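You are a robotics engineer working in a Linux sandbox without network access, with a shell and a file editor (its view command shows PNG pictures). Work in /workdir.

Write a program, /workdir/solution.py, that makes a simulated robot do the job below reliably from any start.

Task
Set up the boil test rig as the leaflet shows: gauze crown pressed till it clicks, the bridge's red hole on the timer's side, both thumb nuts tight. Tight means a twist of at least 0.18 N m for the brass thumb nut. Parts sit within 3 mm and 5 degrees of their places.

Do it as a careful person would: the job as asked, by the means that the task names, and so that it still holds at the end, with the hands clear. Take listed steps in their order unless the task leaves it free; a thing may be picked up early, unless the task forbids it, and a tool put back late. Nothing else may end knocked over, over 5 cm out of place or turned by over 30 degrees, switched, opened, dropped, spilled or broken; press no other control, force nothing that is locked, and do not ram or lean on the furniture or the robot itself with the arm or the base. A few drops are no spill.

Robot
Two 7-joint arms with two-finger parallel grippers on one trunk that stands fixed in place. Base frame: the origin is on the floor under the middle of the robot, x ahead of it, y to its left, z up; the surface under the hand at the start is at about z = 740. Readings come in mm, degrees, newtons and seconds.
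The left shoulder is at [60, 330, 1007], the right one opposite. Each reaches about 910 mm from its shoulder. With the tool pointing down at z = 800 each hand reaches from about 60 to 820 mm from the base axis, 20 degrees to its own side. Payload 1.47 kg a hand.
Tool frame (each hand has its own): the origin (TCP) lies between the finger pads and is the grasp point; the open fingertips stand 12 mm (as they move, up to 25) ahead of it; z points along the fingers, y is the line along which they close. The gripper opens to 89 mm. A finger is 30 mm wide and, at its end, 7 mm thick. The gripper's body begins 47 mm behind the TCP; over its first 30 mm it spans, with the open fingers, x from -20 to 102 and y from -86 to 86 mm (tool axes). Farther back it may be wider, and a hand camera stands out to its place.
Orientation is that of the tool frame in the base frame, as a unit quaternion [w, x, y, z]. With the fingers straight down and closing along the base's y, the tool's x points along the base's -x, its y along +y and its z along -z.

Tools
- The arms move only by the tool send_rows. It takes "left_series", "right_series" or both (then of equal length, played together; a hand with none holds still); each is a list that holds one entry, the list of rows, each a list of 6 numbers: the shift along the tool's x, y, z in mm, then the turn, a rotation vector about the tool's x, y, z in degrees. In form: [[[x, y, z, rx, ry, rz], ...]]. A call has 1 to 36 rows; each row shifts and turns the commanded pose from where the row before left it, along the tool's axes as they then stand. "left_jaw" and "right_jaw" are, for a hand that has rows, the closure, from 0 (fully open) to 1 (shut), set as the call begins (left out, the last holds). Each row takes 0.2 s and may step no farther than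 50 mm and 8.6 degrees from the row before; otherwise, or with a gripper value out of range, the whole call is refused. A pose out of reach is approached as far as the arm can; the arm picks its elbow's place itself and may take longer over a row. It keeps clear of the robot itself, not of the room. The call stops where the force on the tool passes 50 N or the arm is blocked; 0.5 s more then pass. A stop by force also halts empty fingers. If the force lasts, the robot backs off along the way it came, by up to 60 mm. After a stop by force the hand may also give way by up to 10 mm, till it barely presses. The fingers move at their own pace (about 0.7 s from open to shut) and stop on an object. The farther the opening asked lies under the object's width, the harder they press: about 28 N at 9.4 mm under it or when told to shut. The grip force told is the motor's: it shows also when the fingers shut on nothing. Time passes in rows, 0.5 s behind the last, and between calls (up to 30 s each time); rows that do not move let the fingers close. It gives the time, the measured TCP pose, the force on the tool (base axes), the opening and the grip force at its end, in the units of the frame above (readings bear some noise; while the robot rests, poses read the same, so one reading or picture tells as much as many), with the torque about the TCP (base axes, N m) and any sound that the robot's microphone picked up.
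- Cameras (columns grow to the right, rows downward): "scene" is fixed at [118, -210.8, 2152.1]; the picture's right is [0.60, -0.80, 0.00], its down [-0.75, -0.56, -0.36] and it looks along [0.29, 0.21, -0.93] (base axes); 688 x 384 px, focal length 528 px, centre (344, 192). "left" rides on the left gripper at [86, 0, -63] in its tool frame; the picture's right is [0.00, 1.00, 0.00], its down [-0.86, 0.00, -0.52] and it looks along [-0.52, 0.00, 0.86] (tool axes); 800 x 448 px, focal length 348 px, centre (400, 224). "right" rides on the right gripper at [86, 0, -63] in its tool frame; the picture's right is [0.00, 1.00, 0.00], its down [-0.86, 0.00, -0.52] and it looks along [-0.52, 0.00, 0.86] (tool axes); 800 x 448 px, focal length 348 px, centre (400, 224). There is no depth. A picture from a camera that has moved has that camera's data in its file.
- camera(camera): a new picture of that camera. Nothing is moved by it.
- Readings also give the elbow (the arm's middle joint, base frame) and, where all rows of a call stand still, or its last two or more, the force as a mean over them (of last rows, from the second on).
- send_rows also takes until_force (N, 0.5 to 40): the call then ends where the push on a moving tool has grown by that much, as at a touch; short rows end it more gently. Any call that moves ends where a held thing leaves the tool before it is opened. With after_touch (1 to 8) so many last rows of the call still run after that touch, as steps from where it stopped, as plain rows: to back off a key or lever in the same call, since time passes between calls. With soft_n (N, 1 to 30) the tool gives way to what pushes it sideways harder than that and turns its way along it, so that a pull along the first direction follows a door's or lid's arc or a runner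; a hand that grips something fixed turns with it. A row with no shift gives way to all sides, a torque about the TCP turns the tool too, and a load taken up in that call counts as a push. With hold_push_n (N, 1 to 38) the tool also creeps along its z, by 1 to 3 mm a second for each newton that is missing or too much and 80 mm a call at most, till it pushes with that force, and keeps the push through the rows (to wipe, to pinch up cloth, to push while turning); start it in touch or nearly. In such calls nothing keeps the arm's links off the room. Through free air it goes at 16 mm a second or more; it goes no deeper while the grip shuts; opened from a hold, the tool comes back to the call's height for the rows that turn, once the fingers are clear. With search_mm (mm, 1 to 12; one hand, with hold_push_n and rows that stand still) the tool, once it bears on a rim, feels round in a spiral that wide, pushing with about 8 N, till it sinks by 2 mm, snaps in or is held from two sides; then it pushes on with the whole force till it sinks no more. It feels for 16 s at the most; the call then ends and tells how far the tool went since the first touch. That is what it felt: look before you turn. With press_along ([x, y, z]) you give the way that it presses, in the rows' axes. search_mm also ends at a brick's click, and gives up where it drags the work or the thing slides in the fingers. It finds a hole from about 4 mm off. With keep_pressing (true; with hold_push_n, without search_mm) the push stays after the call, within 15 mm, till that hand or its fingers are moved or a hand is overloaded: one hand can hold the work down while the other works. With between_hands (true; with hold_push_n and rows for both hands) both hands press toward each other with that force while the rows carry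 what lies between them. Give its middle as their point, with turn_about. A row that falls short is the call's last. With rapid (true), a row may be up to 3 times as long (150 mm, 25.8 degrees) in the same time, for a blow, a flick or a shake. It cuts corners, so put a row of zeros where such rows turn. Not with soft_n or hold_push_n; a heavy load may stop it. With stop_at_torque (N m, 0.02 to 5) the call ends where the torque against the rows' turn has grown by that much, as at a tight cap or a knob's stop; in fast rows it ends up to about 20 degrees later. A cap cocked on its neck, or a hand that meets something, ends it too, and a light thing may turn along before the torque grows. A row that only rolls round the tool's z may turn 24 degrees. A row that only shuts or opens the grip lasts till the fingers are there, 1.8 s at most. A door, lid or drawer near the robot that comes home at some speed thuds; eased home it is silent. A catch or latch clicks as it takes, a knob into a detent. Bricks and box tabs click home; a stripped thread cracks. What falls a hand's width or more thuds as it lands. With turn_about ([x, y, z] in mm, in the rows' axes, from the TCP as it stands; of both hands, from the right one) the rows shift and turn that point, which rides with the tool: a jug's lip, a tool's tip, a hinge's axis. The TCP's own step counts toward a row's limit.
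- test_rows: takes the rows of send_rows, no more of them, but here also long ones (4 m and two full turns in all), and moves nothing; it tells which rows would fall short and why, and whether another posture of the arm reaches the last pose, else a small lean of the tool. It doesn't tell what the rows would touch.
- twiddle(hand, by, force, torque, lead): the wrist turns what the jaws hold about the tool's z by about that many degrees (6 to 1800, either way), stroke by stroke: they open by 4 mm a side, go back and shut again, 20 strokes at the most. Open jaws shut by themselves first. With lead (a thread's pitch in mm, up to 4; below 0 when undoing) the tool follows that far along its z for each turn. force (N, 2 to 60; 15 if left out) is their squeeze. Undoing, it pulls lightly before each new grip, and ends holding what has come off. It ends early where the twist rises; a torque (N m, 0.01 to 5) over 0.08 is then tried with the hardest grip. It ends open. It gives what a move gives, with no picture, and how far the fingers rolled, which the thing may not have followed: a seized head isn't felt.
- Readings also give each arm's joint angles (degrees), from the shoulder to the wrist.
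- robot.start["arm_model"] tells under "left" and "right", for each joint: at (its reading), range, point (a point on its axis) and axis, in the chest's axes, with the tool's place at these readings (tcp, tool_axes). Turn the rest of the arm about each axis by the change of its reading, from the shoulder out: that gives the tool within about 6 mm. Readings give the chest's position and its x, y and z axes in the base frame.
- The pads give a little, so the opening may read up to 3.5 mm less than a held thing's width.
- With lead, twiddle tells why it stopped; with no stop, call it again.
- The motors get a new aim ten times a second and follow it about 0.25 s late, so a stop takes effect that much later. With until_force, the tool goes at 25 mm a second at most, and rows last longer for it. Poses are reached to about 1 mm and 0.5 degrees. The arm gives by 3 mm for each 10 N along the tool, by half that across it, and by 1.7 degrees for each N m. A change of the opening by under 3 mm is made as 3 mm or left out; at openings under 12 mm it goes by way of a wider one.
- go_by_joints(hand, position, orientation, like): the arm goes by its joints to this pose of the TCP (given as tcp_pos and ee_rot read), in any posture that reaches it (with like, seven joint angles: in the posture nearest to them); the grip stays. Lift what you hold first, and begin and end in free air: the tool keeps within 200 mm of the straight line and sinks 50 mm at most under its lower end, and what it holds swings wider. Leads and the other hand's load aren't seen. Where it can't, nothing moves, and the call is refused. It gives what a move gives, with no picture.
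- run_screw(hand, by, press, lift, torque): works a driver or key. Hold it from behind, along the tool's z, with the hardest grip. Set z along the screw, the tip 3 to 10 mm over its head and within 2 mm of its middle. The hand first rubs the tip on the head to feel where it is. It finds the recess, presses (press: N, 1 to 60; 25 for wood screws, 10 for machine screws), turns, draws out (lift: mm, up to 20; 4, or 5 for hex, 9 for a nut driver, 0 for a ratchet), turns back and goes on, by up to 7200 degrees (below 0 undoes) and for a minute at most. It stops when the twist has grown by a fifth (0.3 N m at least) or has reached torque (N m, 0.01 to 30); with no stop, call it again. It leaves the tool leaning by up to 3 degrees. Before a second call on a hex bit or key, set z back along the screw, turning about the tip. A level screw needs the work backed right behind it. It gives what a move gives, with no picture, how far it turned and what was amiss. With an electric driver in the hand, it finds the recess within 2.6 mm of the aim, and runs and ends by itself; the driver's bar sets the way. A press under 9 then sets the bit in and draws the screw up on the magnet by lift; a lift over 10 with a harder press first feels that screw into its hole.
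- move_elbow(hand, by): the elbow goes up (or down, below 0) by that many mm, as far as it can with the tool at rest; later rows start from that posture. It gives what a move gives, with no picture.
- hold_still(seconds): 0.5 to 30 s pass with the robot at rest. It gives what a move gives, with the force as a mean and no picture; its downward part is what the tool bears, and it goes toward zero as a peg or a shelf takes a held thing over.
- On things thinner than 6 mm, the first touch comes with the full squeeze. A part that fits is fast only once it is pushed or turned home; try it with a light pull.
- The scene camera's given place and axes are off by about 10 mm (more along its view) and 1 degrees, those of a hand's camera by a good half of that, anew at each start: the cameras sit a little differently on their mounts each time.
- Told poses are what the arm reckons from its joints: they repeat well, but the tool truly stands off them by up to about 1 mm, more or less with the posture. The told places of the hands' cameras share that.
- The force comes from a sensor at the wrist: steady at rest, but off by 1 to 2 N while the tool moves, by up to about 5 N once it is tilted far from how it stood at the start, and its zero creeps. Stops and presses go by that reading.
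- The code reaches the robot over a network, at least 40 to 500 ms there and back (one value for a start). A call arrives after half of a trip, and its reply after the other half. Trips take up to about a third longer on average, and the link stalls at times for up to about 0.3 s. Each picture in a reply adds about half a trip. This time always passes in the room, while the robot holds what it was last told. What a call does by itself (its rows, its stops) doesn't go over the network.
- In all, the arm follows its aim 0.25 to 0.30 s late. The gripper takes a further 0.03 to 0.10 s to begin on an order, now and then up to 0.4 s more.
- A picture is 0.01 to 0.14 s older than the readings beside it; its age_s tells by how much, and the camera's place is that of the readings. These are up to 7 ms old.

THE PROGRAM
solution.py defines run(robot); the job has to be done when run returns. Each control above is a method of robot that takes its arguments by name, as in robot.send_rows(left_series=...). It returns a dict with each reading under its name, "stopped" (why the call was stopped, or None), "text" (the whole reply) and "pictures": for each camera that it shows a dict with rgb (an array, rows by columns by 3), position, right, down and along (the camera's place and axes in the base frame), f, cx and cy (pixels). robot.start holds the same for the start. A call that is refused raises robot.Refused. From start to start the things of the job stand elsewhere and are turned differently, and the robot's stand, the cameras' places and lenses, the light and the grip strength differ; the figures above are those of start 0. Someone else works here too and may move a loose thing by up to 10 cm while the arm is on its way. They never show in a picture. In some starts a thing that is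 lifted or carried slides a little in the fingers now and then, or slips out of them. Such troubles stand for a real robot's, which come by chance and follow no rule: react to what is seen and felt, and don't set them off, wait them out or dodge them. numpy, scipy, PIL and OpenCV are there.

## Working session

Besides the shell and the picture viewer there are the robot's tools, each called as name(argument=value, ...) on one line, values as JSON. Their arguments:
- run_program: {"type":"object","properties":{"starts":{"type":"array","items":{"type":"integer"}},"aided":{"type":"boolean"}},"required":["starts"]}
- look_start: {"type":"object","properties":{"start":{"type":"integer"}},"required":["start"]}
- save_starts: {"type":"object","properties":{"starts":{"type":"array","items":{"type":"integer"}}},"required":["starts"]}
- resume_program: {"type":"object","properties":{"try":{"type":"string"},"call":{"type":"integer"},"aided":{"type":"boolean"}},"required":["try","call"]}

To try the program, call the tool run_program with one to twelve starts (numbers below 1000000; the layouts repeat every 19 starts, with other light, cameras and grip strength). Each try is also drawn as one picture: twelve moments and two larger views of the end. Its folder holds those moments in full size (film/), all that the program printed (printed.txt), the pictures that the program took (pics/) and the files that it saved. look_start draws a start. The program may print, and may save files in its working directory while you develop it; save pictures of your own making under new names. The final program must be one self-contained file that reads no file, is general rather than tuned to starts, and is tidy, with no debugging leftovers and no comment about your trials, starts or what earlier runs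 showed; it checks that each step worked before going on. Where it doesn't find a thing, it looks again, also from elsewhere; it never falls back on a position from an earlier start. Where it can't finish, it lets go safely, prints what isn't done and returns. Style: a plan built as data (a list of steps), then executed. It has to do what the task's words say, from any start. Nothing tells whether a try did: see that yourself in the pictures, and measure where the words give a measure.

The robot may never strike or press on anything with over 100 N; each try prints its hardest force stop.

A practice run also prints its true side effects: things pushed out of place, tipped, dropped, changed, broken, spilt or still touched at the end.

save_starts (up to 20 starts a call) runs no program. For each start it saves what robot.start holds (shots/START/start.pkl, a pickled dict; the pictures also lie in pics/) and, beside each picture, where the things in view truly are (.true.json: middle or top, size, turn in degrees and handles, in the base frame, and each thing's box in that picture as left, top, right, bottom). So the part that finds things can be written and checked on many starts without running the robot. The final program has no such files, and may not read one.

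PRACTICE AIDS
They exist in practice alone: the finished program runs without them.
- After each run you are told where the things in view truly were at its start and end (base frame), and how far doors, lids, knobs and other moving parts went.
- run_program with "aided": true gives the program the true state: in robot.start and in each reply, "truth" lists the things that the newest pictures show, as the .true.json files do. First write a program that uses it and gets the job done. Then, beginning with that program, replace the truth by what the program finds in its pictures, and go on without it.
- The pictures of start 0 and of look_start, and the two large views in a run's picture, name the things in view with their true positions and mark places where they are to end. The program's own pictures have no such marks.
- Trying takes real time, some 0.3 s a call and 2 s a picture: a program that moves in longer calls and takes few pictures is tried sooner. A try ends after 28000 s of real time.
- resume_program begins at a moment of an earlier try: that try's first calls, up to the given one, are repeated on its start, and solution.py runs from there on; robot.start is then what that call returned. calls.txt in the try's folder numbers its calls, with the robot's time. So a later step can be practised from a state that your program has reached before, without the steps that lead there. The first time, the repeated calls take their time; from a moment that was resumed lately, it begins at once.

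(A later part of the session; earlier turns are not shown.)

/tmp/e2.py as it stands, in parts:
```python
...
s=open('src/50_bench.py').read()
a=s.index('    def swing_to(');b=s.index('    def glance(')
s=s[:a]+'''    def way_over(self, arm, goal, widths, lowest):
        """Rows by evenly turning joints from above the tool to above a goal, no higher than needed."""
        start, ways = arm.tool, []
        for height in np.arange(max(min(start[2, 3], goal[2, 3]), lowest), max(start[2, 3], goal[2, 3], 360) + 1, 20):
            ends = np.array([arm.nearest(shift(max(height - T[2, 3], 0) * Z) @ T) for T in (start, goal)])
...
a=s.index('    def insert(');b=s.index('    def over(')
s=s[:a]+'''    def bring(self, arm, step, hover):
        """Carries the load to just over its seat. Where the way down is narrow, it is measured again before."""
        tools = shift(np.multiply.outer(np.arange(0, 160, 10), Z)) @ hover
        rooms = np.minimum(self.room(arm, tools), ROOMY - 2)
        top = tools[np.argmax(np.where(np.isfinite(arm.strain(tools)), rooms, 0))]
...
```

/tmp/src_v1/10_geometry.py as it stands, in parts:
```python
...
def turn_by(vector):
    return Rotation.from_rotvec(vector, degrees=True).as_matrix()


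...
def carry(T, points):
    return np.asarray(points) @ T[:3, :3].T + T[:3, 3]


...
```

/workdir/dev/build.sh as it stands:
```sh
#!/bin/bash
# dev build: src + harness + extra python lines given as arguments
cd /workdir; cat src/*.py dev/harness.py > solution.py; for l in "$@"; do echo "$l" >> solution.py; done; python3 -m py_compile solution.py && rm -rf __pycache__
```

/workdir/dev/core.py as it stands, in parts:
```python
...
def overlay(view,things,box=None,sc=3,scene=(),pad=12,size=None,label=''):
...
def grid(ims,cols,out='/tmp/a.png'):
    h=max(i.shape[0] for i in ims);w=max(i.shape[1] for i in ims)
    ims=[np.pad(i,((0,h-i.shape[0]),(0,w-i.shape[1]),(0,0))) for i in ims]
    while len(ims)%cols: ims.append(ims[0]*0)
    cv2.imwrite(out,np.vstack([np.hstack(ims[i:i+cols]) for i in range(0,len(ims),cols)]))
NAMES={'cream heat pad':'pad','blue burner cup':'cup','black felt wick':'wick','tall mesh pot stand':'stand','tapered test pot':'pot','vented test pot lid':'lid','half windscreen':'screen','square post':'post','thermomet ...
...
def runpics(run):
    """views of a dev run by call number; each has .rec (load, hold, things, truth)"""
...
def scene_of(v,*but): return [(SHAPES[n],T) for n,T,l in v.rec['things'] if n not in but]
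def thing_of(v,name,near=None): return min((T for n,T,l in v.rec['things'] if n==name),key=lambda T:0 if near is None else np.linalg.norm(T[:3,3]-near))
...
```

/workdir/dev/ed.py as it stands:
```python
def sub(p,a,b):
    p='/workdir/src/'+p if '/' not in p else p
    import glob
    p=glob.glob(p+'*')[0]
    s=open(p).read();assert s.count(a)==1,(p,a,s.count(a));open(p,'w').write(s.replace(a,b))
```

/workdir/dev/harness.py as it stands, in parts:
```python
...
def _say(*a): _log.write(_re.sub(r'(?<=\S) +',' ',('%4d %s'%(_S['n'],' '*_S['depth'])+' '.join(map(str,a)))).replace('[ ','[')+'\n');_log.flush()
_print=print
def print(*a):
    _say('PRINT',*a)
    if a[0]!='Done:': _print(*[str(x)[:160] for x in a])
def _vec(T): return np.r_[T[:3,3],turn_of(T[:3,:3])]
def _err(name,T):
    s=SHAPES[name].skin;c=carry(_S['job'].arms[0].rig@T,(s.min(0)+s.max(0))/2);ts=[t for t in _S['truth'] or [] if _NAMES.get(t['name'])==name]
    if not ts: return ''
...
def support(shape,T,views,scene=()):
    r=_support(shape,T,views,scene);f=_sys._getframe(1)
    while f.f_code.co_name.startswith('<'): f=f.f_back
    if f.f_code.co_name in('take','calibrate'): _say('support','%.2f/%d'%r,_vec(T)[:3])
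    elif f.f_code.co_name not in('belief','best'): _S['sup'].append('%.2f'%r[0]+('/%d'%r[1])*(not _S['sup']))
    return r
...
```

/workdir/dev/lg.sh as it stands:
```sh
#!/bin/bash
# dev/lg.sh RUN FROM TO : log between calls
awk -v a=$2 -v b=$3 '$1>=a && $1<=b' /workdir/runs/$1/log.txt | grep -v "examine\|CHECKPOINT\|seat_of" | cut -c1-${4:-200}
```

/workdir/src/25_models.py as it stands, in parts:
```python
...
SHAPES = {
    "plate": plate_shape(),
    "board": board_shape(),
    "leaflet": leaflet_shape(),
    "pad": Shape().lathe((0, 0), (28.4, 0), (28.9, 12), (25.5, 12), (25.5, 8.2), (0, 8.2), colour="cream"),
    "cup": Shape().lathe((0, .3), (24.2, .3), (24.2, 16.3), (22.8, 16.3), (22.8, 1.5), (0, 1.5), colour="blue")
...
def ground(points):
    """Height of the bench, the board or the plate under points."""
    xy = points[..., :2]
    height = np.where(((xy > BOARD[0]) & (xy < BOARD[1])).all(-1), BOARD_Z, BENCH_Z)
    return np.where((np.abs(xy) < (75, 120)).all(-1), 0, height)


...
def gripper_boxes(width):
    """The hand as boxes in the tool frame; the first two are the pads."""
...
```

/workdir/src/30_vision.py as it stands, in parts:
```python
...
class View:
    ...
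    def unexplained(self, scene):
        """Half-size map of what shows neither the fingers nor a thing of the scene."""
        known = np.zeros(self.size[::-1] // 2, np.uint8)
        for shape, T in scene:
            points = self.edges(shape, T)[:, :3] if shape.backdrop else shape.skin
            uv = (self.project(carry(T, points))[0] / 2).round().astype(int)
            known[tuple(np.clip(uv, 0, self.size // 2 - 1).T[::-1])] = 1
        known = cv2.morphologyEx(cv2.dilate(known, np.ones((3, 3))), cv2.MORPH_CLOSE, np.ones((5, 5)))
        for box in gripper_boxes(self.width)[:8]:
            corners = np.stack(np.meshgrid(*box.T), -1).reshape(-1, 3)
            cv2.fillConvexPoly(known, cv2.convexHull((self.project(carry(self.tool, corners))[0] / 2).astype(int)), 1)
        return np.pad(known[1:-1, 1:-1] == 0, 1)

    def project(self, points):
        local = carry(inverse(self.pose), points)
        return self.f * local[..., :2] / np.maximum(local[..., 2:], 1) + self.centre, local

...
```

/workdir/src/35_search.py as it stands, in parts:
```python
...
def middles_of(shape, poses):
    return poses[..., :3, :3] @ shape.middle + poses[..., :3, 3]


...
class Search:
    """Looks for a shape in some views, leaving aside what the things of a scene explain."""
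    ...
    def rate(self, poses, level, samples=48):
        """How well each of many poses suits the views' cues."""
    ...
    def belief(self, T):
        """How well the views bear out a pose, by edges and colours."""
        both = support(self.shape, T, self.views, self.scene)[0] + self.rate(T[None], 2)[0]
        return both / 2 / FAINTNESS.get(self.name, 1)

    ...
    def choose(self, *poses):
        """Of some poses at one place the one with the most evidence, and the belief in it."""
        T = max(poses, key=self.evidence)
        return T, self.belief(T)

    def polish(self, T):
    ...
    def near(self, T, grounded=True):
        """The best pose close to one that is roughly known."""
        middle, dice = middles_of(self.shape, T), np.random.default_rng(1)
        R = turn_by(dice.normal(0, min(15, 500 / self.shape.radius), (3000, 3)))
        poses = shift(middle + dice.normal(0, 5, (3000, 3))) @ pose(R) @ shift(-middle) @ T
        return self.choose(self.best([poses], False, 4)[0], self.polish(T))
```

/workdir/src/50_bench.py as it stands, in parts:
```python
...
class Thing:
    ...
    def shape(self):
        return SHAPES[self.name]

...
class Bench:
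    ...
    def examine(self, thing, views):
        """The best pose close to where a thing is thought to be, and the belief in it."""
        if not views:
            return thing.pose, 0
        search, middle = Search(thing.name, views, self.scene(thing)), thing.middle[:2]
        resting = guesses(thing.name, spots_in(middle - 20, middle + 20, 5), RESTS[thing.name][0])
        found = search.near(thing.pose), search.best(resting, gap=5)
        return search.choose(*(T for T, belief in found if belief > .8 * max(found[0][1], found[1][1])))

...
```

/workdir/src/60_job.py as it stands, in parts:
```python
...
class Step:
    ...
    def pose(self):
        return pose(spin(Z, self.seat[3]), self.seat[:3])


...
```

View /tmp/a.png

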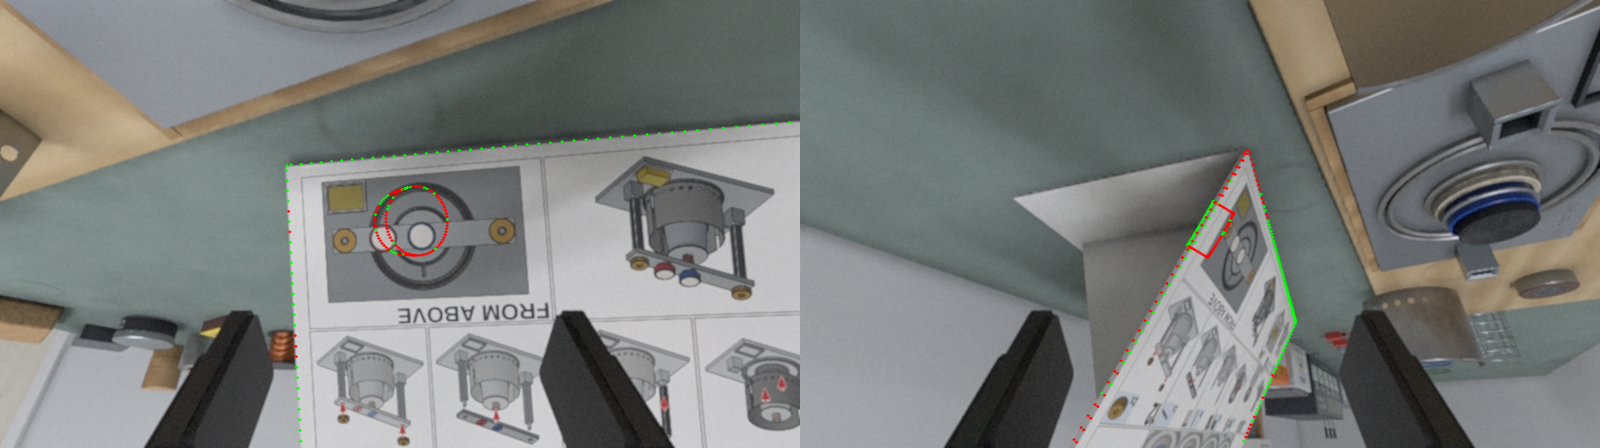

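```bash
cd /workdir; python3 - <<'EOF'
exec(open('/workdir/dev/ed.py').read())
sub('30','''        for box in gripper_boxes(self.width)[:8]:
            corners = np.stack(np.meshgrid(*box.T), -1).reshape(-1, 3)
            cv2.fillConvexPoly(known, cv2.convexHull((self.project(carry(self.tool, corners))[0] / 2).astype(int)), 1)
''','''        solids = [carry(self.tool, list(product(*box.T))) for box in gripper_boxes(self.width)[:8]]
        for points in solids + [carry(T, shape.skin) for shape, T in scene if shape is SHAPES["leaflet"]]:
            uv, local = self.project(points)
            if (local[:, 2] > 10).any():
                cv2.fillConvexPoly(known, cv2.convexHull((uv[local[:, 2] > 10] / 2).astype(np.int32)), 1)
''')
sub('50','''        return search.choose(*(T for T, belief in found if belief > .8 * max(found[0][1], found[1][1])))''','''        T, belief = search.choose(*(T for T, belief in found if belief >= .8 * max(found[0][1], found[1][1], 0) - .01))
        in_rig = ground(middles_of(thing.shape, T)) == 0
        return T, max(belief, in_rig * (support(thing.shape, T, views, search.scene)[0] - .12))''')
sub('50','''if belief >= .8 * max(found[0][1], found[1][1], 0) - .01))''','''if belief > max(found[0][1], found[1][1]) - .09))''')
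sub('/workdir/dev/harness.py','''    if a[0]!='Done:': _print(*[str(x)[:160] for x in a])
''','''    if a[0]!='Done:': _print(*[str(x)[:160] for x in a])
    _S.setdefault('said',[]).append(a)
    if _S['said'][-4:]==[a]*4: raise KeyboardInterrupt
''')
EOF
cat > /tmp/t.py <<'EOF'
exec(open('/workdir/dev/core.py').read())
P=runpics('014_start4');ns=[r['n'] for r in P.recs];n=228
vs=[P[m] for m in [m for m in ns if m<=n][-3:]];T=pose(turn_by([-73,18.9,100.2]),(195.9,-49.7,-6.6));s=Search('wick',vs,scene_of(vs[0],'wick'))
print(s.belief(T),support(s.shape,T,vs,s.scene),s.rate(T[None],2),s.near(T)[1])
EOF
OMP_NUM_THREADS=1 python3 /tmp/t.py; dev/build.sh
```

```text
0.3363411336083316 (np.float64(0.6726822672166632), 72) [0.] 0.3409497823728676
```

```bash
cd /workdir; python3 - <<'EOF'
exec(open('/workdir/dev/ed.py').read())
sub('35','''        """Of some poses at one place the one with the most evidence, and the belief in it."""
        T = max(poses, key=self.evidence)
        return T, self.belief(T)
''','''        """Of some poses at one place the one with the most evidence, and the belief in it, unless others explain it."""
        T = max(poses, key=self.evidence)
        return T, min(self.belief(T), self.rate(T[None], 2)[0] + .2)
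''')
EOF
OMP_NUM_THREADS=1 python3 /tmp/t.py; dev/build.sh
```

```text
0.3363411336083316 (np.float64(0.6726822672166632), 72) [0.] 0.2
```

run_program(starts=[10,2,5,6], aided=true)

```text
start 10: the program ran to its end; ended at 1251 s after 466 calls; force stops 0; side effects: none; picture: runs/018_start10/film.png
truly, at the start (base frame, mm): cream heat pad middle [525.0, 150.0, 758.0], turned 92.0 degrees; blue burner cup middle [533.0, 223.0, 760.0], turned -90.0 degrees; black felt wick middle [472.0, 297.0, 758.0], turned -123.0 degrees; tall mesh pot stand middle [629.0, 321.0, 784.0], turned -8.0 degrees; tapered test pot middle [498.0, -193.0, 781.0], turned 150.0 degrees; vented test pot lid middle [543.0, -403.0, 764.0], turned -78.0 degrees; half windscreen middle [752.0, 206.0, 794.0], turned 50.0 degrees; half windscreen middle [823.0, -207.0, 790.0], turned 177.0 degrees; square post middle [630.0, -305.0, 831.0], turned -90.0 degrees; square post middle [630.0, -375.0, 831.0], turned -90.0 degrees; thermometer bridge middle [585.0, -50.0, 757.0], turned -90.0 degrees; blue dial thermometer middle [686.0, -331.0, 769.0], turned -149.0 degrees; red dial thermometer middle [772.0, -390.0, 810.0], turned -90.0 degrees; yellow timer middle [662.0, -245.0, 761.0], turned 141.0 degrees; gauze crown middle [635.0, 197.0, 760.0], turned -73.0 degrees; brass thumb nut middle [509.0, 53.0, 759.0], turned -4.0 degrees
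truly, at the end (base frame, mm): cream heat pad middle [716.0, -50.0, 768.0], turned 25.0 degrees; tall mesh pot stand middle [716.0, -50.0, 794.0], turned 90.0 degrees; tapered test pot middle [724.0, -50.0, 847.0], turned -87.0 degrees; vented test pot lid middle [715.0, -51.0, 882.0], turned -151.0 degrees; half windscreen middle [684.0, -50.0, 804.0], turned 90.0 degrees; half windscreen middle [748.0, -50.0, 804.0], turned -91.0 degrees; square post middle [715.0, 45.0, 841.0], turned 180.0 degrees; square post middle [715.0, -145.0, 841.0], turned 180.0 degrees; thermometer bridge middle [716.0, -50.0, 907.0], turned -90.0 degrees; blue dial thermometer middle [689.0, -329.0, 769.0], turned -149.0 degrees; red dial thermometer middle [772.0, -390.0, 810.0], turned -90.0 degrees; yellow timer middle [662.0, -245.0, 761.0], turned 141.0 degrees; gauze crown middle [716.0, -50.0, 790.0], turned 30.0 degrees; brass thumb nut middle [715.0, 45.0, 925.0], turned 49.0 degrees; brass thumb nut middle [476.0, -63.0, 753.0], turned -85.0 degrees; test rig base middle [715.0, -50.0, 771.0], turned -90.0 degrees
heat pad in the inner ring: the pad does not show where it was
left thumb nut tight: the nut does not show in its seat
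left thumb nut tight: the nut does not show in its seat
left thumb nut tight: the nut does not show in its seat
left thumb nut tight: the nut does not show in its seat
calls 466 sim 1251 real 1948 cpu 363

start 2: the program ran to its end; ended at 1854 s after 595 calls; force stops 0; side effects: br timer is still touched; picture: runs/018_start2/film.png
truly, at the start (base frame, mm): cream heat pad middle [483.0, 185.0, 758.0], turned -90.0 degrees; blue burner cup middle [483.0, 273.0, 760.0], turned -90.0 degrees; black felt wick middle [447.0, 392.0, 758.0], turned 130.0 degrees; tall mesh pot stand middle [598.0, 328.0, 784.0], turned -77.0 degrees; tapered test pot middle [471.0, -191.0, 781.0], turned -76.0 degrees; vented test pot lid middle [471.0, -334.0, 764.0], turned -112.0 degrees; half windscreen middle [793.0, 304.0, 789.0], turned 48.0 degrees; half windscreen middle [708.0, -210.0, 794.0], turned 17.0 degrees; square post middle [580.0, -255.0, 831.0], turned -90.0 degrees; square post middle [580.0, -325.0, 831.0], turned -90.0 degrees; thermometer bridge middle [535.0, 0.0, 757.0], turned -90.0 degrees; blue dial thermometer middle [669.0, -301.0, 769.0], turned -86.0 degrees; red dial thermometer middle [721.0, -340.0, 810.0], turned -90.0 degrees; yellow timer middle [632.0, -374.0, 761.0], turned 2.0 degrees; gauze crown middle [599.0, 169.0, 760.0], turned 1.0 degrees; brass thumb nut middle [424.0, 72.0, 750.0], turned 51.0 degrees
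truly, at the end (base frame, mm): tall mesh pot stand middle [666.0, 1.0, 794.0], turned 90.0 degrees; tapered test pot middle [673.0, 0.0, 847.0], turned -90.0 degrees; vented test pot lid middle [666.0, 0.0, 882.0], turned 62.0 degrees; half windscreen middle [633.0, 0.0, 804.0], turned 90.0 degrees; half windscreen middle [699.0, 0.0, 804.0], turned -91.0 degrees; square post middle [666.0, 95.0, 841.0], turned -1.0 degrees; square post middle [666.0, -94.0, 841.0], turned -90.0 degrees; thermometer bridge middle [666.0, 1.0, 907.0], turned -90.0 degrees; blue dial thermometer middle [667.0, 0.0, 883.0], turned 140.0 degrees; red dial thermometer middle [666.0, -47.0, 872.0], turned 35.0 degrees; yellow timer middle [611.0, -89.0, 798.0], turned -90.0 degrees; brass thumb nut middle [666.0, -94.0, 922.0], turned -138.0 degrees; brass thumb nut middle [666.0, 95.0, 919.0], turned -94.0 degrees; boil test project board middle [595.0, 0.0, 771.0], turned -90.0 degrees; test rig base middle [666.0, 0.0, 771.0], turned -90.0 degrees; boil test rig leaflet middle [947.0, -42.0, 873.0], turned -87.0 degrees
timer in its frame: the timer has slid too far in the fingers
timer in its frame: the timer has slid too far in the fingers
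timer in its frame: the timer has slid too far in the fingers
timer in its frame: the timer has slid too far in the fingers
calls 595 sim 1854 real 2988 cpu 403

start 5: the program ran to its end; ended at 1687 s after 520 calls; force stops 0; side effects: none; picture: runs/018_start5/film.png
truly, at the start (base frame, mm): cream heat pad middle [329.0, 39.0, 756.0], turned 84.0 degrees; blue burner cup middle [376.0, 207.0, 760.0], turned -113.0 degrees; black felt wick middle [528.0, 121.0, 763.0], turned -112.0 degrees; tall mesh pot stand middle [513.0, 202.0, 784.0], turned -7.0 degrees; tapered test pot middle [358.0, -279.0, 781.0], turned 102.0 degrees; vented test pot lid middle [360.0, -381.0, 764.0], turned -72.0 degrees; half windscreen middle [645.0, 137.0, 790.0], turned -126.0 degrees; half windscreen middle [646.0, -330.0, 794.0], turned 119.0 degrees; square post middle [480.0, -355.0, 831.0], turned -90.0 degrees; square post middle [480.0, -425.0, 831.0], turned -90.0 degrees; thermometer bridge middle [435.0, -100.0, 757.0], turned -90.0 degrees; blue dial thermometer middle [508.0, -499.0, 757.0], turned -135.0 degrees; red dial thermometer middle [622.0, -440.0, 810.0], turned -90.0 degrees; yellow timer middle [473.0, -492.0, 757.0], turned -52.0 degrees; gauze crown middle [508.0, 298.0, 755.0], turned 90.0 degrees; brass thumb nut middle [404.0, 128.0, 759.0], turned -61.0 degrees
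truly, at the end (base frame, mm): cream heat pad middle [566.0, -99.0, 768.0], turned 54.0 degrees; tall mesh pot stand middle [565.0, -99.0, 794.0], turned -90.0 degrees; tapered test pot middle [573.0, -98.0, 847.0], turned -85.0 degrees; vented test pot lid middle [566.0, -98.0, 882.0], turned 49.0 degrees; half windscreen middle [533.0, -99.0, 804.0], turned 90.0 degrees; half windscreen middle [597.0, -99.0, 804.0], turned -90.0 degrees; square post middle [565.0, -194.0, 841.0], turned -92.0 degrees; square post middle [565.0, -4.0, 841.0], turned -1.0 degrees; thermometer bridge middle [566.0, -100.0, 907.0], turned -90.0 degrees; blue dial thermometer middle [566.0, -99.0, 883.0], turned 21.0 degrees; red dial thermometer middle [566.0, -146.0, 872.0], turned -18.0 degrees; yellow timer middle [513.0, -189.0, 771.0], turned -90.0 degrees; gauze crown middle [565.0, -100.0, 790.0], turned -168.0 degrees; brass thumb nut middle [565.0, -4.0, 919.0], turned -48.0 degrees; brass thumb nut middle [565.0, -194.0, 919.0], turned 169.0 degrees
calls 520 sim 1687 real 2922 cpu 373

start 6: the program ran to its end; ended at 1455 s after 487 calls; force stops 0; side effects: none; picture: runs/018_start6/film.png
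truly, at the start (base frame, mm): cream heat pad middle [437.0, 218.0, 758.0], turned 11.0 degrees; blue burner cup middle [495.0, 450.0, 755.0], turned -22.0 degrees; black felt wick middle [371.0, 416.0, 758.0], turned -172.0 degrees; tall mesh pot stand middle [524.0, 337.0, 784.0], turned 26.0 degrees; tapered test pot middle [464.0, -133.0, 781.0], turned -5.0 degrees; vented test pot lid middle [410.0, -272.0, 764.0], turned 167.0 degrees; half windscreen middle [666.0, 333.0, 794.0], turned 17.0 degrees; half windscreen middle [741.0, -27.0, 782.0], turned -91.0 degrees; square post middle [530.0, -205.0, 831.0], turned -90.0 degrees; square post middle [530.0, -275.0, 831.0], turned -90.0 degrees; thermometer bridge middle [485.0, 50.0, 757.0], turned -90.0 degrees; blue dial thermometer middle [572.0, -297.0, 761.0], turned -5.0 degrees; red dial thermometer middle [671.0, -290.0, 810.0], turned -90.0 degrees; yellow timer middle [496.0, -321.0, 761.0], turned 12.0 degrees; gauze crown middle [557.0, 211.0, 760.0], turned 89.0 degrees; brass thumb nut middle [367.0, 212.0, 747.0], turned 5.0 degrees
truly, at the end (base frame, mm): cream heat pad middle [615.0, 50.0, 768.0], turned 18.0 degrees; blue burner cup middle [614.0, 50.0, 778.0], turned -130.0 degrees; tall mesh pot stand middle [616.0, 50.0, 794.0], turned -90.0 degrees; tapered test pot middle [624.0, 49.0, 847.0], turned -92.0 degrees; vented test pot lid middle [616.0, 49.0, 882.0], turned 104.0 degrees; half windscreen middle [647.0, 50.0, 804.0], turned -90.0 degrees; half windscreen middle [584.0, 50.0, 804.0], turned 90.0 degrees; square post middle [615.0, 145.0, 841.0], turned -1.0 degrees; square post middle [615.0, -44.0, 841.0], turned -90.0 degrees; thermometer bridge middle [616.0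, 51.0, 907.0], turned -90.0 degrees; blue dial thermometer middle [573.0, -298.0, 761.0], turned -2.0 degrees; yellow timer middle [496.0, -321.0, 761.0], turned 12.0 degrees; gauze crown middle [614.0, 50.0, 790.0], turned 33.0 degrees; brass thumb nut middle [636.0, -30.0, 777.0], turned 91.0 degrees; brass thumb nut middle [615.0, 145.0, 919.0], turned -47.0 degrees; test rig base middle [615.0, 50.0, 771.0], turned -90.0 degrees
gauze crown clicked onto the cup: the crown does not show where it was
right thumb nut tight: the nut does not show in its seat
right thumb nut tight: the nut does not show in its seat
right thumb nut tight: the nut does not show in its seat
right thumb nut tight: the nut does not show in its seat
calls 487 sim 1454 real 2445 cpu 370
```

```bash
cd /workdir; for s in 10 6 2; do echo "== $s"; awk '/do .(left|right) thumb/{p=1} /do .blue/{p=0} p' runs/018_start$s/log.txt | grep -v "examine\|CHECKPOINT\|support\|jaw" | cut -c1-330 | head -32; done
```

```text
== 10
 398 > do 'left thumb nut' [1031s/1695s]
 405 < locate True <nut [-205.4 103.7 -1.7] t0>err[1. 1.2 0.7] t0/0
 405 > take Move(left nut c17.0 w30 p-8 lean8/8 seat) [1056s/1726s]
 408 . l until_force=5 p [-203.9 106.7 20.6] F [0.5 0.4 -0.7] w 42.3 0.1
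 410 < inspect [2.9 0.8 31.1 22.2 -168.8 1.9] err[0.8 1.8 -0.8] t2/1 0.35/68 0.42 0.42 0.41 0.38 0.26 0.19
 411 . l until_force=12 p [-203.5 105.9 50.4] F [0.4 0. -1.2] w 28.8 24.9
 412 < inspect [2.3 0.6 32.4 22.1 -168.1 2. ] err[2. 1.8 -1.4] t3/1 0.39/68 0.45 0.46 0.46 0.38 0.25 0.30
 412 > insert Move(left nut c17.0 w30 p-8 lean8/8 seat) 'left thumb nut' [1078s/1753s]
 414 < inspect [2. 0.4 32.8 22.1 -168. 2.1] err[-0.2 1.2 -2.3] t3/1 0.48/68 0.54 0.55 0.54 0.40 0.30 0.29
 414 < seat_of [0.5 95.4 150. 0. 0. 0. ] 
 415 . l until_force=3.0 p [-1.1 96.4 187.7] F [0.4 0. 0.8] w 28.8 24.6 stopped in row 11 TOUCH
 415 < lower 4.92 
 415 > tighten <nut [-205.4 103.7 -1.7] t0> 'left thumb nut' [1088s/1770s]
 416 . l twiddle by=600 torque=0.26 lead=1.25 p [-6.8 98.9 196.8] F [-0.3 -0.4 1. ] w 0.0 22.0 fingers rolled: 442.0 strokes: 4 stopped: the grip shut on nothing STOPPED= the grip shut on nothing T [0.01, 0.05, 0.01]
 421 < check <nut [1.3 94.8 163.6] t1> off 5.4 1.3 err[1.7 0.4 -0.1] t1/0 0.37/188 0.39 0.39 0.47 0.26 0.47
 421 PRINT left thumb nut tight: the nut does not show in its seat
 426 < check <nut [0.9 94.7 163.9] t2> off 5.7 1.5 err[1.3 0.3 0.3] t2/0 0.14/174 0.21 0.21 0.48 0.17 0.48
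 426 PRINT left thumb nut tight: the nut does not show in its seat
 431 < check <nut [0.6 94.9 164. ] t2> off 5.7 1.7 err[1. 0.5 0.3] t2/0 0.22/208 0.22 0.22 0.48 0.18 0.48
 431 PRINT left thumb nut tight: the nut does not show in its seat
 431 > review [1163s/1862s]
 442 . r go_by_joints p [-17. -261.2 243.8] F [0.2 -0.3 0.1] w 88.8 0.1
 443 . r p [-17. -259.9 242.4] F [0. -0.4 0.2] w 88.8 0.0
 462 < locate True <nut [1. 95. 164.] t2>err[1.4 0.5 0.4] t2/0
 466 < check <nut [1. 95. 163.9] t1> off 5.6 1.4 err[1.4 0.6 0.3] t1/0 0.19/190 0.20 0.20 0.52 0.25 0.52
 466 PRINT left thumb nut tight: the nut does not show in its seat
== 6
 387 > do 'left thumb nut' [1010s/1675s]
 394 < locate True <nut [-209.1 -88. -1.7] t0>err[39. -249.5 12.6] t0/0
 394 > take Move(left nut c0.5 w30 p0 lean0/0 seat) [1035s/1705s]
 398 . l until_force=5 p [-208.4 -87. 20.3] F [-0.4 -0.2 0.2] w 42.9 0.0
 400 < inspect [-0.4 0.1 31.3 179.3 0.1 3.1] err[39.3 -248.4 11.9] t2/0 0.52/76 0.55 0.63 0.55 0.53 0.39 0.24
 401 . l until_force=12 p [-207.6 -87.4 51. ] F [-0.3 0.2 -0.9] w 29.6 25.2
 402 < inspect [0.1 0.1 31.9 179.3 0.1 4.5] err[39.2 -248.8 41.8] t3/0 0.56/77 0.64 0.63 0.63 0.62 0.37 0.28
 402 > insert Move(left nut c0.5 w30 p0 lean0/0 seat) 'left thumb nut' [1059s/1733s]
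 404 < inspect [0.1 0.1 31.9 179.3 0.1 4.5] err[246.8 -66. 208.8] t3/0 0.60/77 0.63 0.64 0.50 0.62 0.31
 404 < seat_of [0.4 95. 150. 0. 0. 0. ] 
 405 . l until_force=3.0 p [0.5 94.6 188. ] F [-0.7 0.1 0.7] w 29.2 24.8 stopped in row 9 TOUCH
 405 < lower 6.15 
 405 > tighten <nut [-209.1 -88. -1.7] t0> 'left thumb nut' [1067s/1746s]
 406 . l twiddle by=600 torque=0.26 lead=1.25 p [-1.3 96.5 186.3] F [-0.7 0. 0. ] w 44.5 0.1 fingers rolled: 600.0 strokes: 5 STOPPED= None T [-0.01, -0.12, 0.01]
 408 . l twiddle by=600 torque=0.26 lead=1.25 p [-2.3 97.2 184.4] F [-0.6 0. 0.5] w 44.5 0.0 fingers rolled: 600.0 strokes: 5 STOPPED= None T [-0.01, -0.1, 0.01]
 410 . l twiddle by=600 torque=0.26 lead=1.25 p [-1.3 97.8 183.7] F [-0.3 -0.1 0.3] w 44.5 0.1 fingers rolled: 600.0 strokes: 5 STOPPED= None T [0.02, -0.05, 0.01]
 412 . l twiddle by=600 torque=0.26 lead=1.25 p [-0.5 95.8 183. ] F [-0.9 -0.4 0.1] w 44.5 0.0 fingers rolled: 353.0 strokes: 5 stopped: the twist at the wrist rose to the torque asked for STOPPED= the twist at the wrist rose to the torque asked for T [0.06, -0.13, 0.01]
 417 < check <nut [0.3 95. 157.8] t0> off 0.6 0.3 err[248.8 -67.1 172.1] t0/0 0.54/191 0.57 0.57 0.21 0.53 0.57
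 417 PRINT Done: left thumb nut tight
 417 > do 'right thumb nu' [1242s/2085s]
 423 < locate True <nut [-247.5 161.4 -13.7] t0>err[1.3 0.1 0.6] t0/0
 423 > take Move(right nut c3.9 w30 p-0 lean0/0 seat) [1254s/2107s]
 426 . r go_by_joints p [-247.5 161.7 239.3] F [-0.2 0. 0.1] w 42.1 0.1
 429 . r until_force=5 p [-247.9 161.6 7.9] F [-0.1 0.2 0.3] w 42.1 0.1
 431 < inspect [-0.1 0. 30.4 179.9 0. 2.5] err[0.2 0.1 -0.7] t2/1 0.39/84 0.46 0.49 0.41 0.45 0.30 0.40
 432 . r until_force=12 p [-247.7 161.8 38.8] F [0.1 0. -0.5] w 30.0 27.5
 433 < inspect [0.8 0. 31.3 179.8 0. 3.5] err[-0.7 0.3 -0.8] t2/1 0.46/83 0.54 0.54 0.36 0.31 0.23
 433 > insert Move(right nut c3.9 w30 p-0 lean0/0 seat) 'right thumb nu' [1284s/2153s]
 435 < inspect [0.8 0. 31.3 179.8 0. 3.5] err[-0.7 -0.3 -1.2] t2/1 0.59/84 0.61 0.61 0.46 0.61 0.28 0.18
 435 < seat_of [1.6 -94.8 150. 0. 0. 0. ] 
 436 . r until_force=3.0 p [3.3 -93.9 188.1] F [-0.3 0. 0.6] w 30.0 27.5 stopped in row 10 TOUCH
 436 < lower 6.78 
== 2
 371 > do 'left thumb nut' [981s/1626s]
 373 . r go_by_joints p [-245.3 -79.6 240.2] F [0.3 0.2 0.9] w 88.8 0.1
 379 < locate True <nut [-226.6 -112.5 -1.7] t0>err[-0.1 0.1 0.7] t0/0
 379 > take Move(left nut c1.0 w30 p-0 lean0/0 seat) [1001s/1652s]
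 382 . l go_by_joints p [-226.3 -112.2 240.5] F [-0.3 0.8 -0.4] w 42.0 0.0
 385 . l until_force=5 p [-227.5 -111.6 19.8] F [-0.3 0.9 -0.4] w 42.0 0.0
 387 < inspect [-0.1 0.4 30. 155.1 -89.5 2.7] err[-1.2 1.5 -0.4] t2/1 0.44/81 0.53 0.54 0.39 0.52 0.34
 388 . l until_force=12 p [-227.3 -111.8 49.5] F [-0.7 1. -1.4] w 30.0 27.3
 389 < inspect [-0.1 0.4 30. 155.1 -89.5 2.7] err[-1. 1.2 0.2] t2/1 0.53/81 0.56 0.55 0.54 0.52 0.36 0.30
 389 > insert Move(left nut c1.0 w30 p-0 lean0/0 seat) 'left thumb nut' [1028s/1679s]
 391 < inspect [0.3 -0.1 30.7 155. -89.5 2.9] err[-0.3 1.3 -0.4] t2/1 0.54/81 0.61 0.62 0.59 0.47 0.40 0.28
 391 < seat_of [0. 94.8 150. 0. 0. 0. ] 
 392 . l until_force=3.0 p [0.1 95.1 187.1] F [-0.5 0.9 0.2] w 29.6 27.3 stopped in row 10 TOUCH
 392 < lower 6.41 
 392 > tighten <nut [-226.6 -112.5 -1.7] t0> 'left thumb nut' [1037s/1692s]
 393 . l twiddle by=600 torque=0.26 lead=1.25 p [-1. 97.7 186.9] F [-0.2 1. -0.1] w 44.7 0.1 fingers rolled: 600.0 strokes: 5 STOPPED= None T [-0.13, -0.01, 0.02]
 395 . l twiddle by=600 torque=0.26 lead=1.25 p [-0.3 96.9 185. ] F [-0.2 1. -0.1] w 44.7 0.1 fingers rolled: 600.0 strokes: 5 STOPPED= None T [-0.14, -0.02, 0.02]
 397 . l twiddle by=600 torque=0.26 lead=1.25 p [-1.7 98.4 183.5] F [-0.5 1. -0.1] w 44.3 0.1 fingers rolled: 600.0 strokes: 5 STOPPED= None T [-0.12, -0.06, 0.02]
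 399 . l twiddle by=600 torque=0.26 lead=1.25 p [0.2 96.5 182.9] F [-0.5 0.7 0. ] w 44.3 0.1 fingers rolled: 336.0 strokes: 5 stopped: the twist at the wrist rose to the torque asked for STOPPED= the twist at the wrist rose to the torque asked for T [-0.08, -0.04, 0.02]
 404 < check <nut [0.4 95. 158.2] t0> off 0.4 0.1 err[-0.1 0.6 0.6] t0/0 0.37/182 0.36 0.36 0.23 0.57 0.36
 404 PRINT Done: left thumb nut tight
 404 > do 'right thumb nu' [1209s/1991s]
 410 < locate True <nut [-242. 72.1 -11.1] t24>err[-0.2 0.8 0.4] t24/25
 410 > take Move(right nut c3.4 w30 p-0 lean24/0 seat) [1223s/2016s]
 414 . r until_force=5 p [-251.7 71.9 11.1] F [0. 0.5 0.2] w 42.8 0.1
 416 < inspect [1.5 0. 33.6 0. -176.5 -0.1] err[0.1 -0.3 -0.3] t27/25 0.48/74 0.52 0.61 0.58 0.50 0.26 0.31
 417 . r until_force=12 p [-252.2 71.7 41.2] F [0. 0.4 -0.5] w 29.6 25.7
 418 < inspect [1.5 0. 33.6 0. -176.5 -0.1] err[-0.1 0.3 -0.5] t27/25 0.64/75 0.67 0.67 0.67 0.57 0.40 0.45
 418 > insert Move(right nut c3.4 w30 p-0 lean24/0 seat) 'right thumb nu' [1245s/2052s]
 420 < inspect [1.5 0. 33.6 0. -176.5 -0.1] err[0.1 -0. -1.3] t4/2 0.59/75 0.60 0.61 0.59 0.49 0.42 0.44
 420 < seat_of [1.8 -94.8 150. 0. 0. 0. ] 
 421 . r until_force=3.0 p [0. -94.7 190.9] F [-0.2 0.4 0.2] w 29.6 25.8 stopped in row 9 TOUCH
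```

```bash
cd /workdir; dev/lg.sh 018_start6 437 450 330 | head -14; echo; dev/lg.sh 018_start2 421 445 330 | head -16; echo; dev/lg.sh 018_start5 380 460 330 | grep "twiddle\|Move\|check" | head -16; tail -25 runs/018_start10/printed.txt | cut -c1-200 | grep -v "^$" | tail -3; grep -i -n "twiddle" runs/018_start10/calls.txt | head -3 | cut -c1-300
```

```text
 437 . r twiddle by=600 torque=0.26 lead=1.25 p [2.7 -94.8 186. ] F [0.1 0.2 0.5] w 0.0 22.5 heard: thud fingers rolled: 310.0 strokes: 3 stopped: the grip shut on nothing STOPPED= the grip shut on nothing T [-0.02, 0.03, -0.01]
 442 < check <nut [9.5 -83.5 180. ] t12> off 26.5 12.5 err[-11.6 -3.4 164.3] t12/90 0.17/200 0.18 0.18 0.09 0.07 0.18
 442 PRINT right thumb nut tight: the nut does not show in its seat
 447 < check <nut [36.5 -93.3 182.6] t22> off 43.0 22.4 err[15.4 -13.2 167. ] t22/90 0.25/210 0.27 0.27 0.08 0.04 0.27
 447 PRINT right thumb nut tight: the nut does not show in its seat

 421 . r until_force=3.0 p [0. -94.7 190.9] F [-0.2 0.4 0.2] w 29.6 25.8 stopped in row 9 TOUCH
 421 < lower 7.24 
 421 > tighten <nut [-242. 72.1 -11.1] t24> 'right thumb nu' [1258s/2077s]
 422 . r twiddle by=600 torque=0.26 lead=1.25 p [-3.5 -93.9 189.7] F [-0.2 0.3 -0.1] w 44.3 0.1 fingers rolled: 600.0 strokes: 5 STOPPED= None T [-0.05, -0.02, -0.02]
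 424 . r twiddle by=600 torque=0.26 lead=1.25 p [-2.8 -94.3 188.6] F [-0.2 -0.2 0.4] w 44.3 0.1 fingers rolled: 600.0 strokes: 5 STOPPED= None T [0.03, -0.04, -0.01]
 426 . r twiddle by=600 torque=0.26 lead=1.25 p [-2.3 -93.9 192.3] F [-0.4 0.2 0.4] w 0.0 22.6 fingers rolled: 207.0 strokes: 3 stopped: the grip shut on nothing STOPPED= the grip shut on nothing T [-0.04, -0.07, -0.01]
 431 < check <nut [0.2 -94. 159.1] t0> off 1.2 0.2 err[-1.4 -0.3 -1.5] t0/0 0.41/196 0.46 0.46 0.29 0.42 0.46
 431 PRINT Done: right thumb nut tight
 431 > do 'blue thermomet' [1380s/2406s]
 437 < locate True <blue [-30.9 -306.6 6.8] t90>err[-0.1 0.6 0.2] t90/90
 437 > take Move(right blue c10.6 w11 p105 lean14/0 STAGE) [1398s/2448s]
 439 support 0.53/131 [51.9 -301.1 7.2]
 440 . r until_force=5 p [-37.2 -300.5 38.4] F [-0.5 0.1 0.5] w 24.4 0.2
 441 . r right_jaw=0.99 p [-37.3 -300.2 38.4] F [-0.8 0.2 0.7] w 12.0 28.2
 442 < inspect [-30.7 -7.6 87.9 -76.3 57.8 -58.2] err[-0.5 0.4 0.8] t90/90 0.49/101 0.49 0.63 0.44 0.27 0.28 0.46
 443 . r until_force=12 p [-36.7 -299.5 68.5] F [-0.5 0.1 0.1] w 12.0 27.8

 384 < check <bridge [1.3 -0.7 145. ] t1> off 1.4 1.4 err[0.3 -0.5 -0.1] t1/0 0.60/977 0.54 0.58 0.58 0.62 0.61 0.62
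 395 > take Move(left nut c1.0 w30 p0 lean2/0 seat) [1049s/1742s]
 402 > insert Move(left nut c1.0 w30 p0 lean2/0 seat) 'left thumb nut' [1066s/1764s]
 406 . l twiddle by=600 torque=0.26 lead=1.25 p [-0.3 97.1 184.9] F [-0.3 0.4 -0.1] w 44.3 0.1 fingers rolled: 600.0 strokes: 5 STOPPED= None T [-0.07, -0.04, 0.0]
 408 . l twiddle by=600 torque=0.26 lead=1.25 p [-0.9 96.6 184.4] F [-0.2 0.3 0.1] w 44.3 0.0 fingers rolled: 600.0 strokes: 5 STOPPED= None T [-0.06, -0.03, 0.01]
 410 . l twiddle by=600 torque=0.26 lead=1.25 p [1.4 97.7 182.4] F [-0.3 0.6 -0.7] w 44.3 0.0 fingers rolled: 600.0 strokes: 5 STOPPED= None T [-0.1, -0.05, 0.0]
 412 . l twiddle by=600 torque=0.26 lead=1.25 p [0.8 96.4 180.8] F [-0.1 0.2 -0.3] w 43.5 0.0 fingers rolled: 356.0 strokes: 5 stopped: the twist at the wrist rose to the torque asked for STOPPED= the twist at the wrist rose to the torque asked for T [-0.04, -0.02, 0.0]
 417 < check <nut [0.2 95.4 157.4] t0> off 1.0 0.3 err[-0. -0. -0.3] t0/0 0.35/198 0.35 0.35 0.29 0.59 0.35
 424 > take Move(right nut c4.2 w30 p2 lean2/2 seat) [1267s/2188s]
 431 > insert Move(right nut c4.2 w30 p2 lean2/2 seat) 'right thumb nu' [1282s/2221s]
 435 . r twiddle by=600 torque=0.26 lead=1.25 p [-0.1 -94.8 185.4] F [-0.5 0. 0.4] w 45.1 0.0 fingers rolled: 600.0 strokes: 5 STOPPED= None T [0.0, -0.09, -0.01]
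 437 . r twiddle by=600 torque=0.26 lead=1.25 p [-0.8 -95.3 183.6] F [-0.6 -0.3 0.1] w 45.1 0.0 fingers rolled: 600.0 strokes: 5 STOPPED= None T [0.06, -0.1, 0.0]
 439 . r twiddle by=600 torque=0.26 lead=1.25 p [-0.9 -94.1 182.3] F [-0.6 -0.1 0.2] w 45.1 0.1 fingers rolled: 600.0 strokes: 5 STOPPED= None T [0.01, -0.11, -0.01]
 441 . r twiddle by=600 torque=0.26 lead=1.25 p [-1.2 -94.9 181.2] F [-0.6 0.1 0.3] w 45.6 0.0 fingers rolled: 417.0 strokes: 5 stopped: the twist at the wrist rose to the torque asked for STOPPED= the twist at the wrist rose to the torque asked for T [0.0, -0.1, -0.01]
 446 < check <nut [0.1 -95. 158. ] t1> off 0.3 0.5 err[0.5 -190.4 0.3] t1/0 0.24/188 0.28 0.28 0.24 0.49 0.28
 452 > take Move(right blue c7.5 w34 p60 lean30/60 seat) [1483s/2693s]
left thumb nut tight: the nut does not show in its seat
left thumb nut tight: the nut does not show in its seat
calls 466 sim 1251 real 1948 cpu 363
416:416 1128.2 s twiddle
```

```bash
cd /workdir; awk '/do .timer/{p=1} p' runs/018_start2/log.txt | grep -v "examine\|CHECKPOINT\|support\|jaw" | cut -c1-200 | head -12;  for s in 5 10; do awk '/do .pot/{p=1} /do .lid/{p=0} p' runs/018_start$s/log.txt | grep -v "examine\|CHECKPOINT\|jaw" | cut -c1-200 | head -14; done; python3 dev/moves.py 018_start5 018_start10 018_start2 018_start6 | cut -c1-200 | head -50
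```

```text
 498 > do 'timer in its f' [1591s/2734s]
 504 < locate True <timer [-32.6 -373.7 -1.6] t0>err[-0.1 1. -0.3] t0/0
 504 > take Move(right timer c6.5 w44 p22 lean22/22 seat) [1605s/2750s]
 507 . r until_force=5 p [-31. -379.9 20.9] F [-0.8 -0.1 0.1] w 56.7 0.0
 509 < inspect [-6.4 0.1 30.9 -0.1 157.7 -0.2] err[0.5 0.7 0.5] t0/0 0.54/184 0.65 0.65 0.50 0.48 0.31
 510 . r until_force=12 p [-31.5 -380. 51.3] F [-1.1 0.1 -0.6] w 44.1 25.4
 511 < inspect [-6.4 0.1 30.9 -0.1 157.7 -0.2] err[-1.1 1.1 -0.3] t0/0 0.60/184 0.61 0.61 0.32 0.43 0.39 0.35
 511 > insert Move(right timer c6.5 w44 p22 lean22/22 seat) 'timer in its f' [1622s/2769s]
 514 < inspect [-13.1 0.1 33.1 -0.2 132.1 -0.3] err[-5.8 0.6 -4.7] t26/1 0.55/184 0.57 0.56 0.71 0.66 0.72 0.59
 514 < seat_of [-52.8 -89.7 0. 0. 0. 0. ] 
 514 PRINT timer in its frame: the timer has slid too far in the fingers
 514 > lay right [-169.1 -120.6 22.4 51.1 124. -23.1] 44.10 [1637s/2783s]
 201 > do 'pot on the sta' [538s/1027s]
 208 < locate True <pot [-201. -177.6 15.6] t0>err[-0.2 0.5 0.3] t0/0
 208 > take Move(right pot c1.7 w63 p14 lean14/14 seat) [561s/1053s]
 210 support 0.44/294 [-200.5 -177.6 -10. ]
 211 . r until_force=5 p [-196.9 -177.6 48.3] F [0.7 0. 0.5] w 75.9 0.1
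 213 < inspect [-3.6 1. 58.4 21.9 164.9 -2.4] err[0. 0.9 0.5] t0/0 0.51/284 0.51 0.51 0.51 0.21 0.41 0.20
 214 . r until_force=12 p [-197. -177.4 79.1] F [0.6 0.1 -1. ] w 62.9 23.3
 215 < inspect [-3.6 1. 58.4 21.9 164.9 -2.4] err[-0.3 1.2 0. ] t0/0 0.51/284 0.52 0.53 0.52 0.34 0.40 0.17
 215 > insert Move(right pot c1.7 w63 p14 lean14/14 seat) 'pot on the sta' [580s/1079s]
 217 < inspect [-3.6 0.9 58.5 21.9 164.7 -2.2] err[-0.6 -0.7 0.1] t0/0 0.48/284 0.54 0.54 0.54 0.26 0.32 0.23
 217 < seat_of [-0.3 0.4 57.2 0. 0. 0. ] 
 218 . r until_force=3.0 p [-4.1 1. 114.6] F [-1.1 -0.5 0.3] w 62.9 24.3 stopped in row 9 TOUCH
 218 < lower -1.06 
 225 < check <pot [-0. 0.6 81.6] t0> off 1.3 0.3 err[-0.2 0.2 0.3] t0/0 0.48/618 0.48 0.49 0.48 0.48 0.49 0.47
 218 > do 'pot on the sta' [567s/1058s]
 223 . r go_by_joints p [-151.4 -114.6 240. ] F [0.1 0.3 0.5] w 88.5 0.0
 227 < locate True <pot [-213.2 -137.5 15.6] t0>err[0.6 0.2 0.4] t0/0
 227 > take Move(right pot c0.6 w63 p-8 lean8/8 seat) [597s/1094s]
 229 support 0.45/310 [-213.1 -137.8 -9.9]
 230 . r until_force=5 p [-213.4 -135.6 48.7] F [0. -0.2 0.3] w 75.6 0.0
 232 < inspect [-2.1 -1.5 58.5 -171.5 -46.1 -12.4] err[0.4 -0.4 0.9] t0/0 0.41/283 0.43 0.46 0.17 0.15 0.12 0.13
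 233 . r until_force=12 p [-212.8 -136.4 78.7] F [0. -0.1 -0.3] w 62.7 25.9
 234 < inspect [-2.1 -1.5 58.5 -171.5 -46.1 -12.4] err[0. -0.3 0.5] t0/0 0.38/283 0.43 0.42 0.15 0.16 0.16 0.11
 234 > insert Move(right pot c0.6 w63 p-8 lean8/8 seat) 'pot on the sta' [614s/1115s]
 236 < inspect [-2.1 -1.5 58.5 -171.5 -46.1 -12.4] err[-0.1 0.9 0.6] t0/0 0.44/283 0.48 0.48 0.17 0.23 0.19 0.25
 236 < seat_of [0.4 0.2 57.2 0. 0. 0. ] 
 237 . r until_force=3.0 p [-1.7 -1.7 115. ] F [0. -0.1 0.5] w 62.7 25.5 stopped in row 9 TOUCH
 237 < lower -0.74 
018_start5
018_start10
   blue calls 21-27 [ -29. -281.    7.] -> [ -26. -279.    7.] yaw +0 tilt 90>90
018_start2
   blue calls 25-31 [   5. -302.    7.] -> [   5. -305.    7.] yaw -1 tilt 90>90
018_start6
   crown calls 150-152 [-58. 161.  -2.] -> [ 19. 192.  -2.] yaw +1 tilt 0>0
```

```bash
cd /workdir; dev/lg.sh 018_start2 515 560 200 | grep -v "jaw\|support" | head -24; cat > /tmp/t.py <<'EOF'
exec(open('/workdir/dev/core.py').read())
ims=[]
for run,n in (('018_start5',208),('018_start10',227)):
    P=runpics(run);ns=[r['n'] for r in P.recs]
    vs=[P[m] for m in [m for m in ns if m<=n][-3:]];nx=P[[m for m in ns if m>n][0]];T=thing_of(nx,'pot');scene=scene_of(nx,'pot')
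    t=[t for t in nx.rec['truth'] if 'pot'==NAMES.get(t['name'])][0];print(np.degrees(np.arctan2(T[1,0],T[0,0]))-90,t['yaw'])
    ims+=[overlay(v,[(SHAPES['pot'],T)],scene=scene,size=400) for v in vs+[nx]]
grid(ims,4)
EOF
OMP_NUM_THREADS=1 python3 /tmp/t.py
```

```text
 516 . r until_force=3.0 p [-168.8 -121. 21.8] F [-0.2 0.1 0.5] w 44.1 25.1 stopped in row 14 TOUCH
 516 < lower 5.33 
 524 < locate True <timer [-158.4 -131.6 -0.3] t1>err[0. 1. 1.] t1/0
 524 > take Move(right timer c5.2 w44 p22 lean23/22 seat) [1664s/2808s]
 527 . r until_force=5 p [-164.1 -126.4 22.3] F [-0.9 0. -0.1] w 56.7 0.0
 529 < inspect [-32.7 -0. 33.6 0.3 131.8 0.3] err[7.9 -7.1 -12.4] t25/0 0.57/184 0.59 0.60 0.57 0.49 0.68 0.32
 530 . r until_force=12 p [-164.3 -126.4 51.9] F [-0.7 0.1 -0.3] w 44.1 25.1
 531 < inspect [-32.7 -0. 33.6 0.3 131.8 0.3] err[7.8 -7.1 -13. ] t25/0 0.68/184 0.68 0.54 0.55 0.52 0.68 0.71
 531 > insert Move(right timer c5.2 w44 p22 lean23/22 seat) 'timer in its f' [1683s/2823s]
 533 < inspect [-34.6 -0. 33.9 0.2 132.2 0.2] err[12.9 1.8 -12.3] t26/1 0.55/184 0.67 0.67 0.64 0.51 0.64 0.38
 533 PRINT timer in its frame: the timer has slid too far in the fingers
 533 > lay right [-184.5 -105.6 23.2 51.5 123.8 -22.5] 44.10 [1690s/2832s]
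 535 . r until_force=3.0 p [-183.9 -106.1 22.6] F [-0.8 0.1 0.4] w 44.1 25.6 stopped in row 14 TOUCH
 535 < lower 5.34 
 543 . r go_by_joints p [-123.8 -160.6 239.2] F [-1. 0.1 -0.1] w 88.8 0.0
 545 < locate True <timer [-170.9 -118.7 -1.6] t0>err[0.5 -0. -0.4] t0/0
 545 > take Move(right timer c5.2 w44 p22 lean22/22 seat) [1721s/2861s]
 548 . r until_force=5 p [-175.2 -114.4 21. ] F [-0.7 0.1 -0.2] w 56.7 0.0
 550 < inspect [-5.7 0.1 31. -0. 157.9 0. ] err[0.1 0.3 0.5] t0/0 0.53/184 0.62 0.62 0.51 0.37 0.42 0.47
 551 . r until_force=12 p [-175.7 -114.2 50.5] F [-0.8 0. -0.5] w 44.1 25.4
 552 < inspect [-5.7 0.1 31. -0. 157.9 0. ] err[-0.3 0.4 0.8] t0/0 0.64/184 0.64 0.64 0.56 0.44 0.47 0.36
 552 > insert Move(right timer c5.2 w44 p22 lean22/22 seat) 'timer in its f' [1739s/2879s]
 554 < inspect [-14.8 0. 33.6 -0. 131.9 0.1] err[-3.2 0.6 -5.7] t26/0 0.54/184 0.55 0.55 0.61 0.52 0.65 0.78
 554 PRINT timer in its frame: the timer has slid too far in the fingers
-263.08480050553146 102.0
-212.62971328756436 150.0
```

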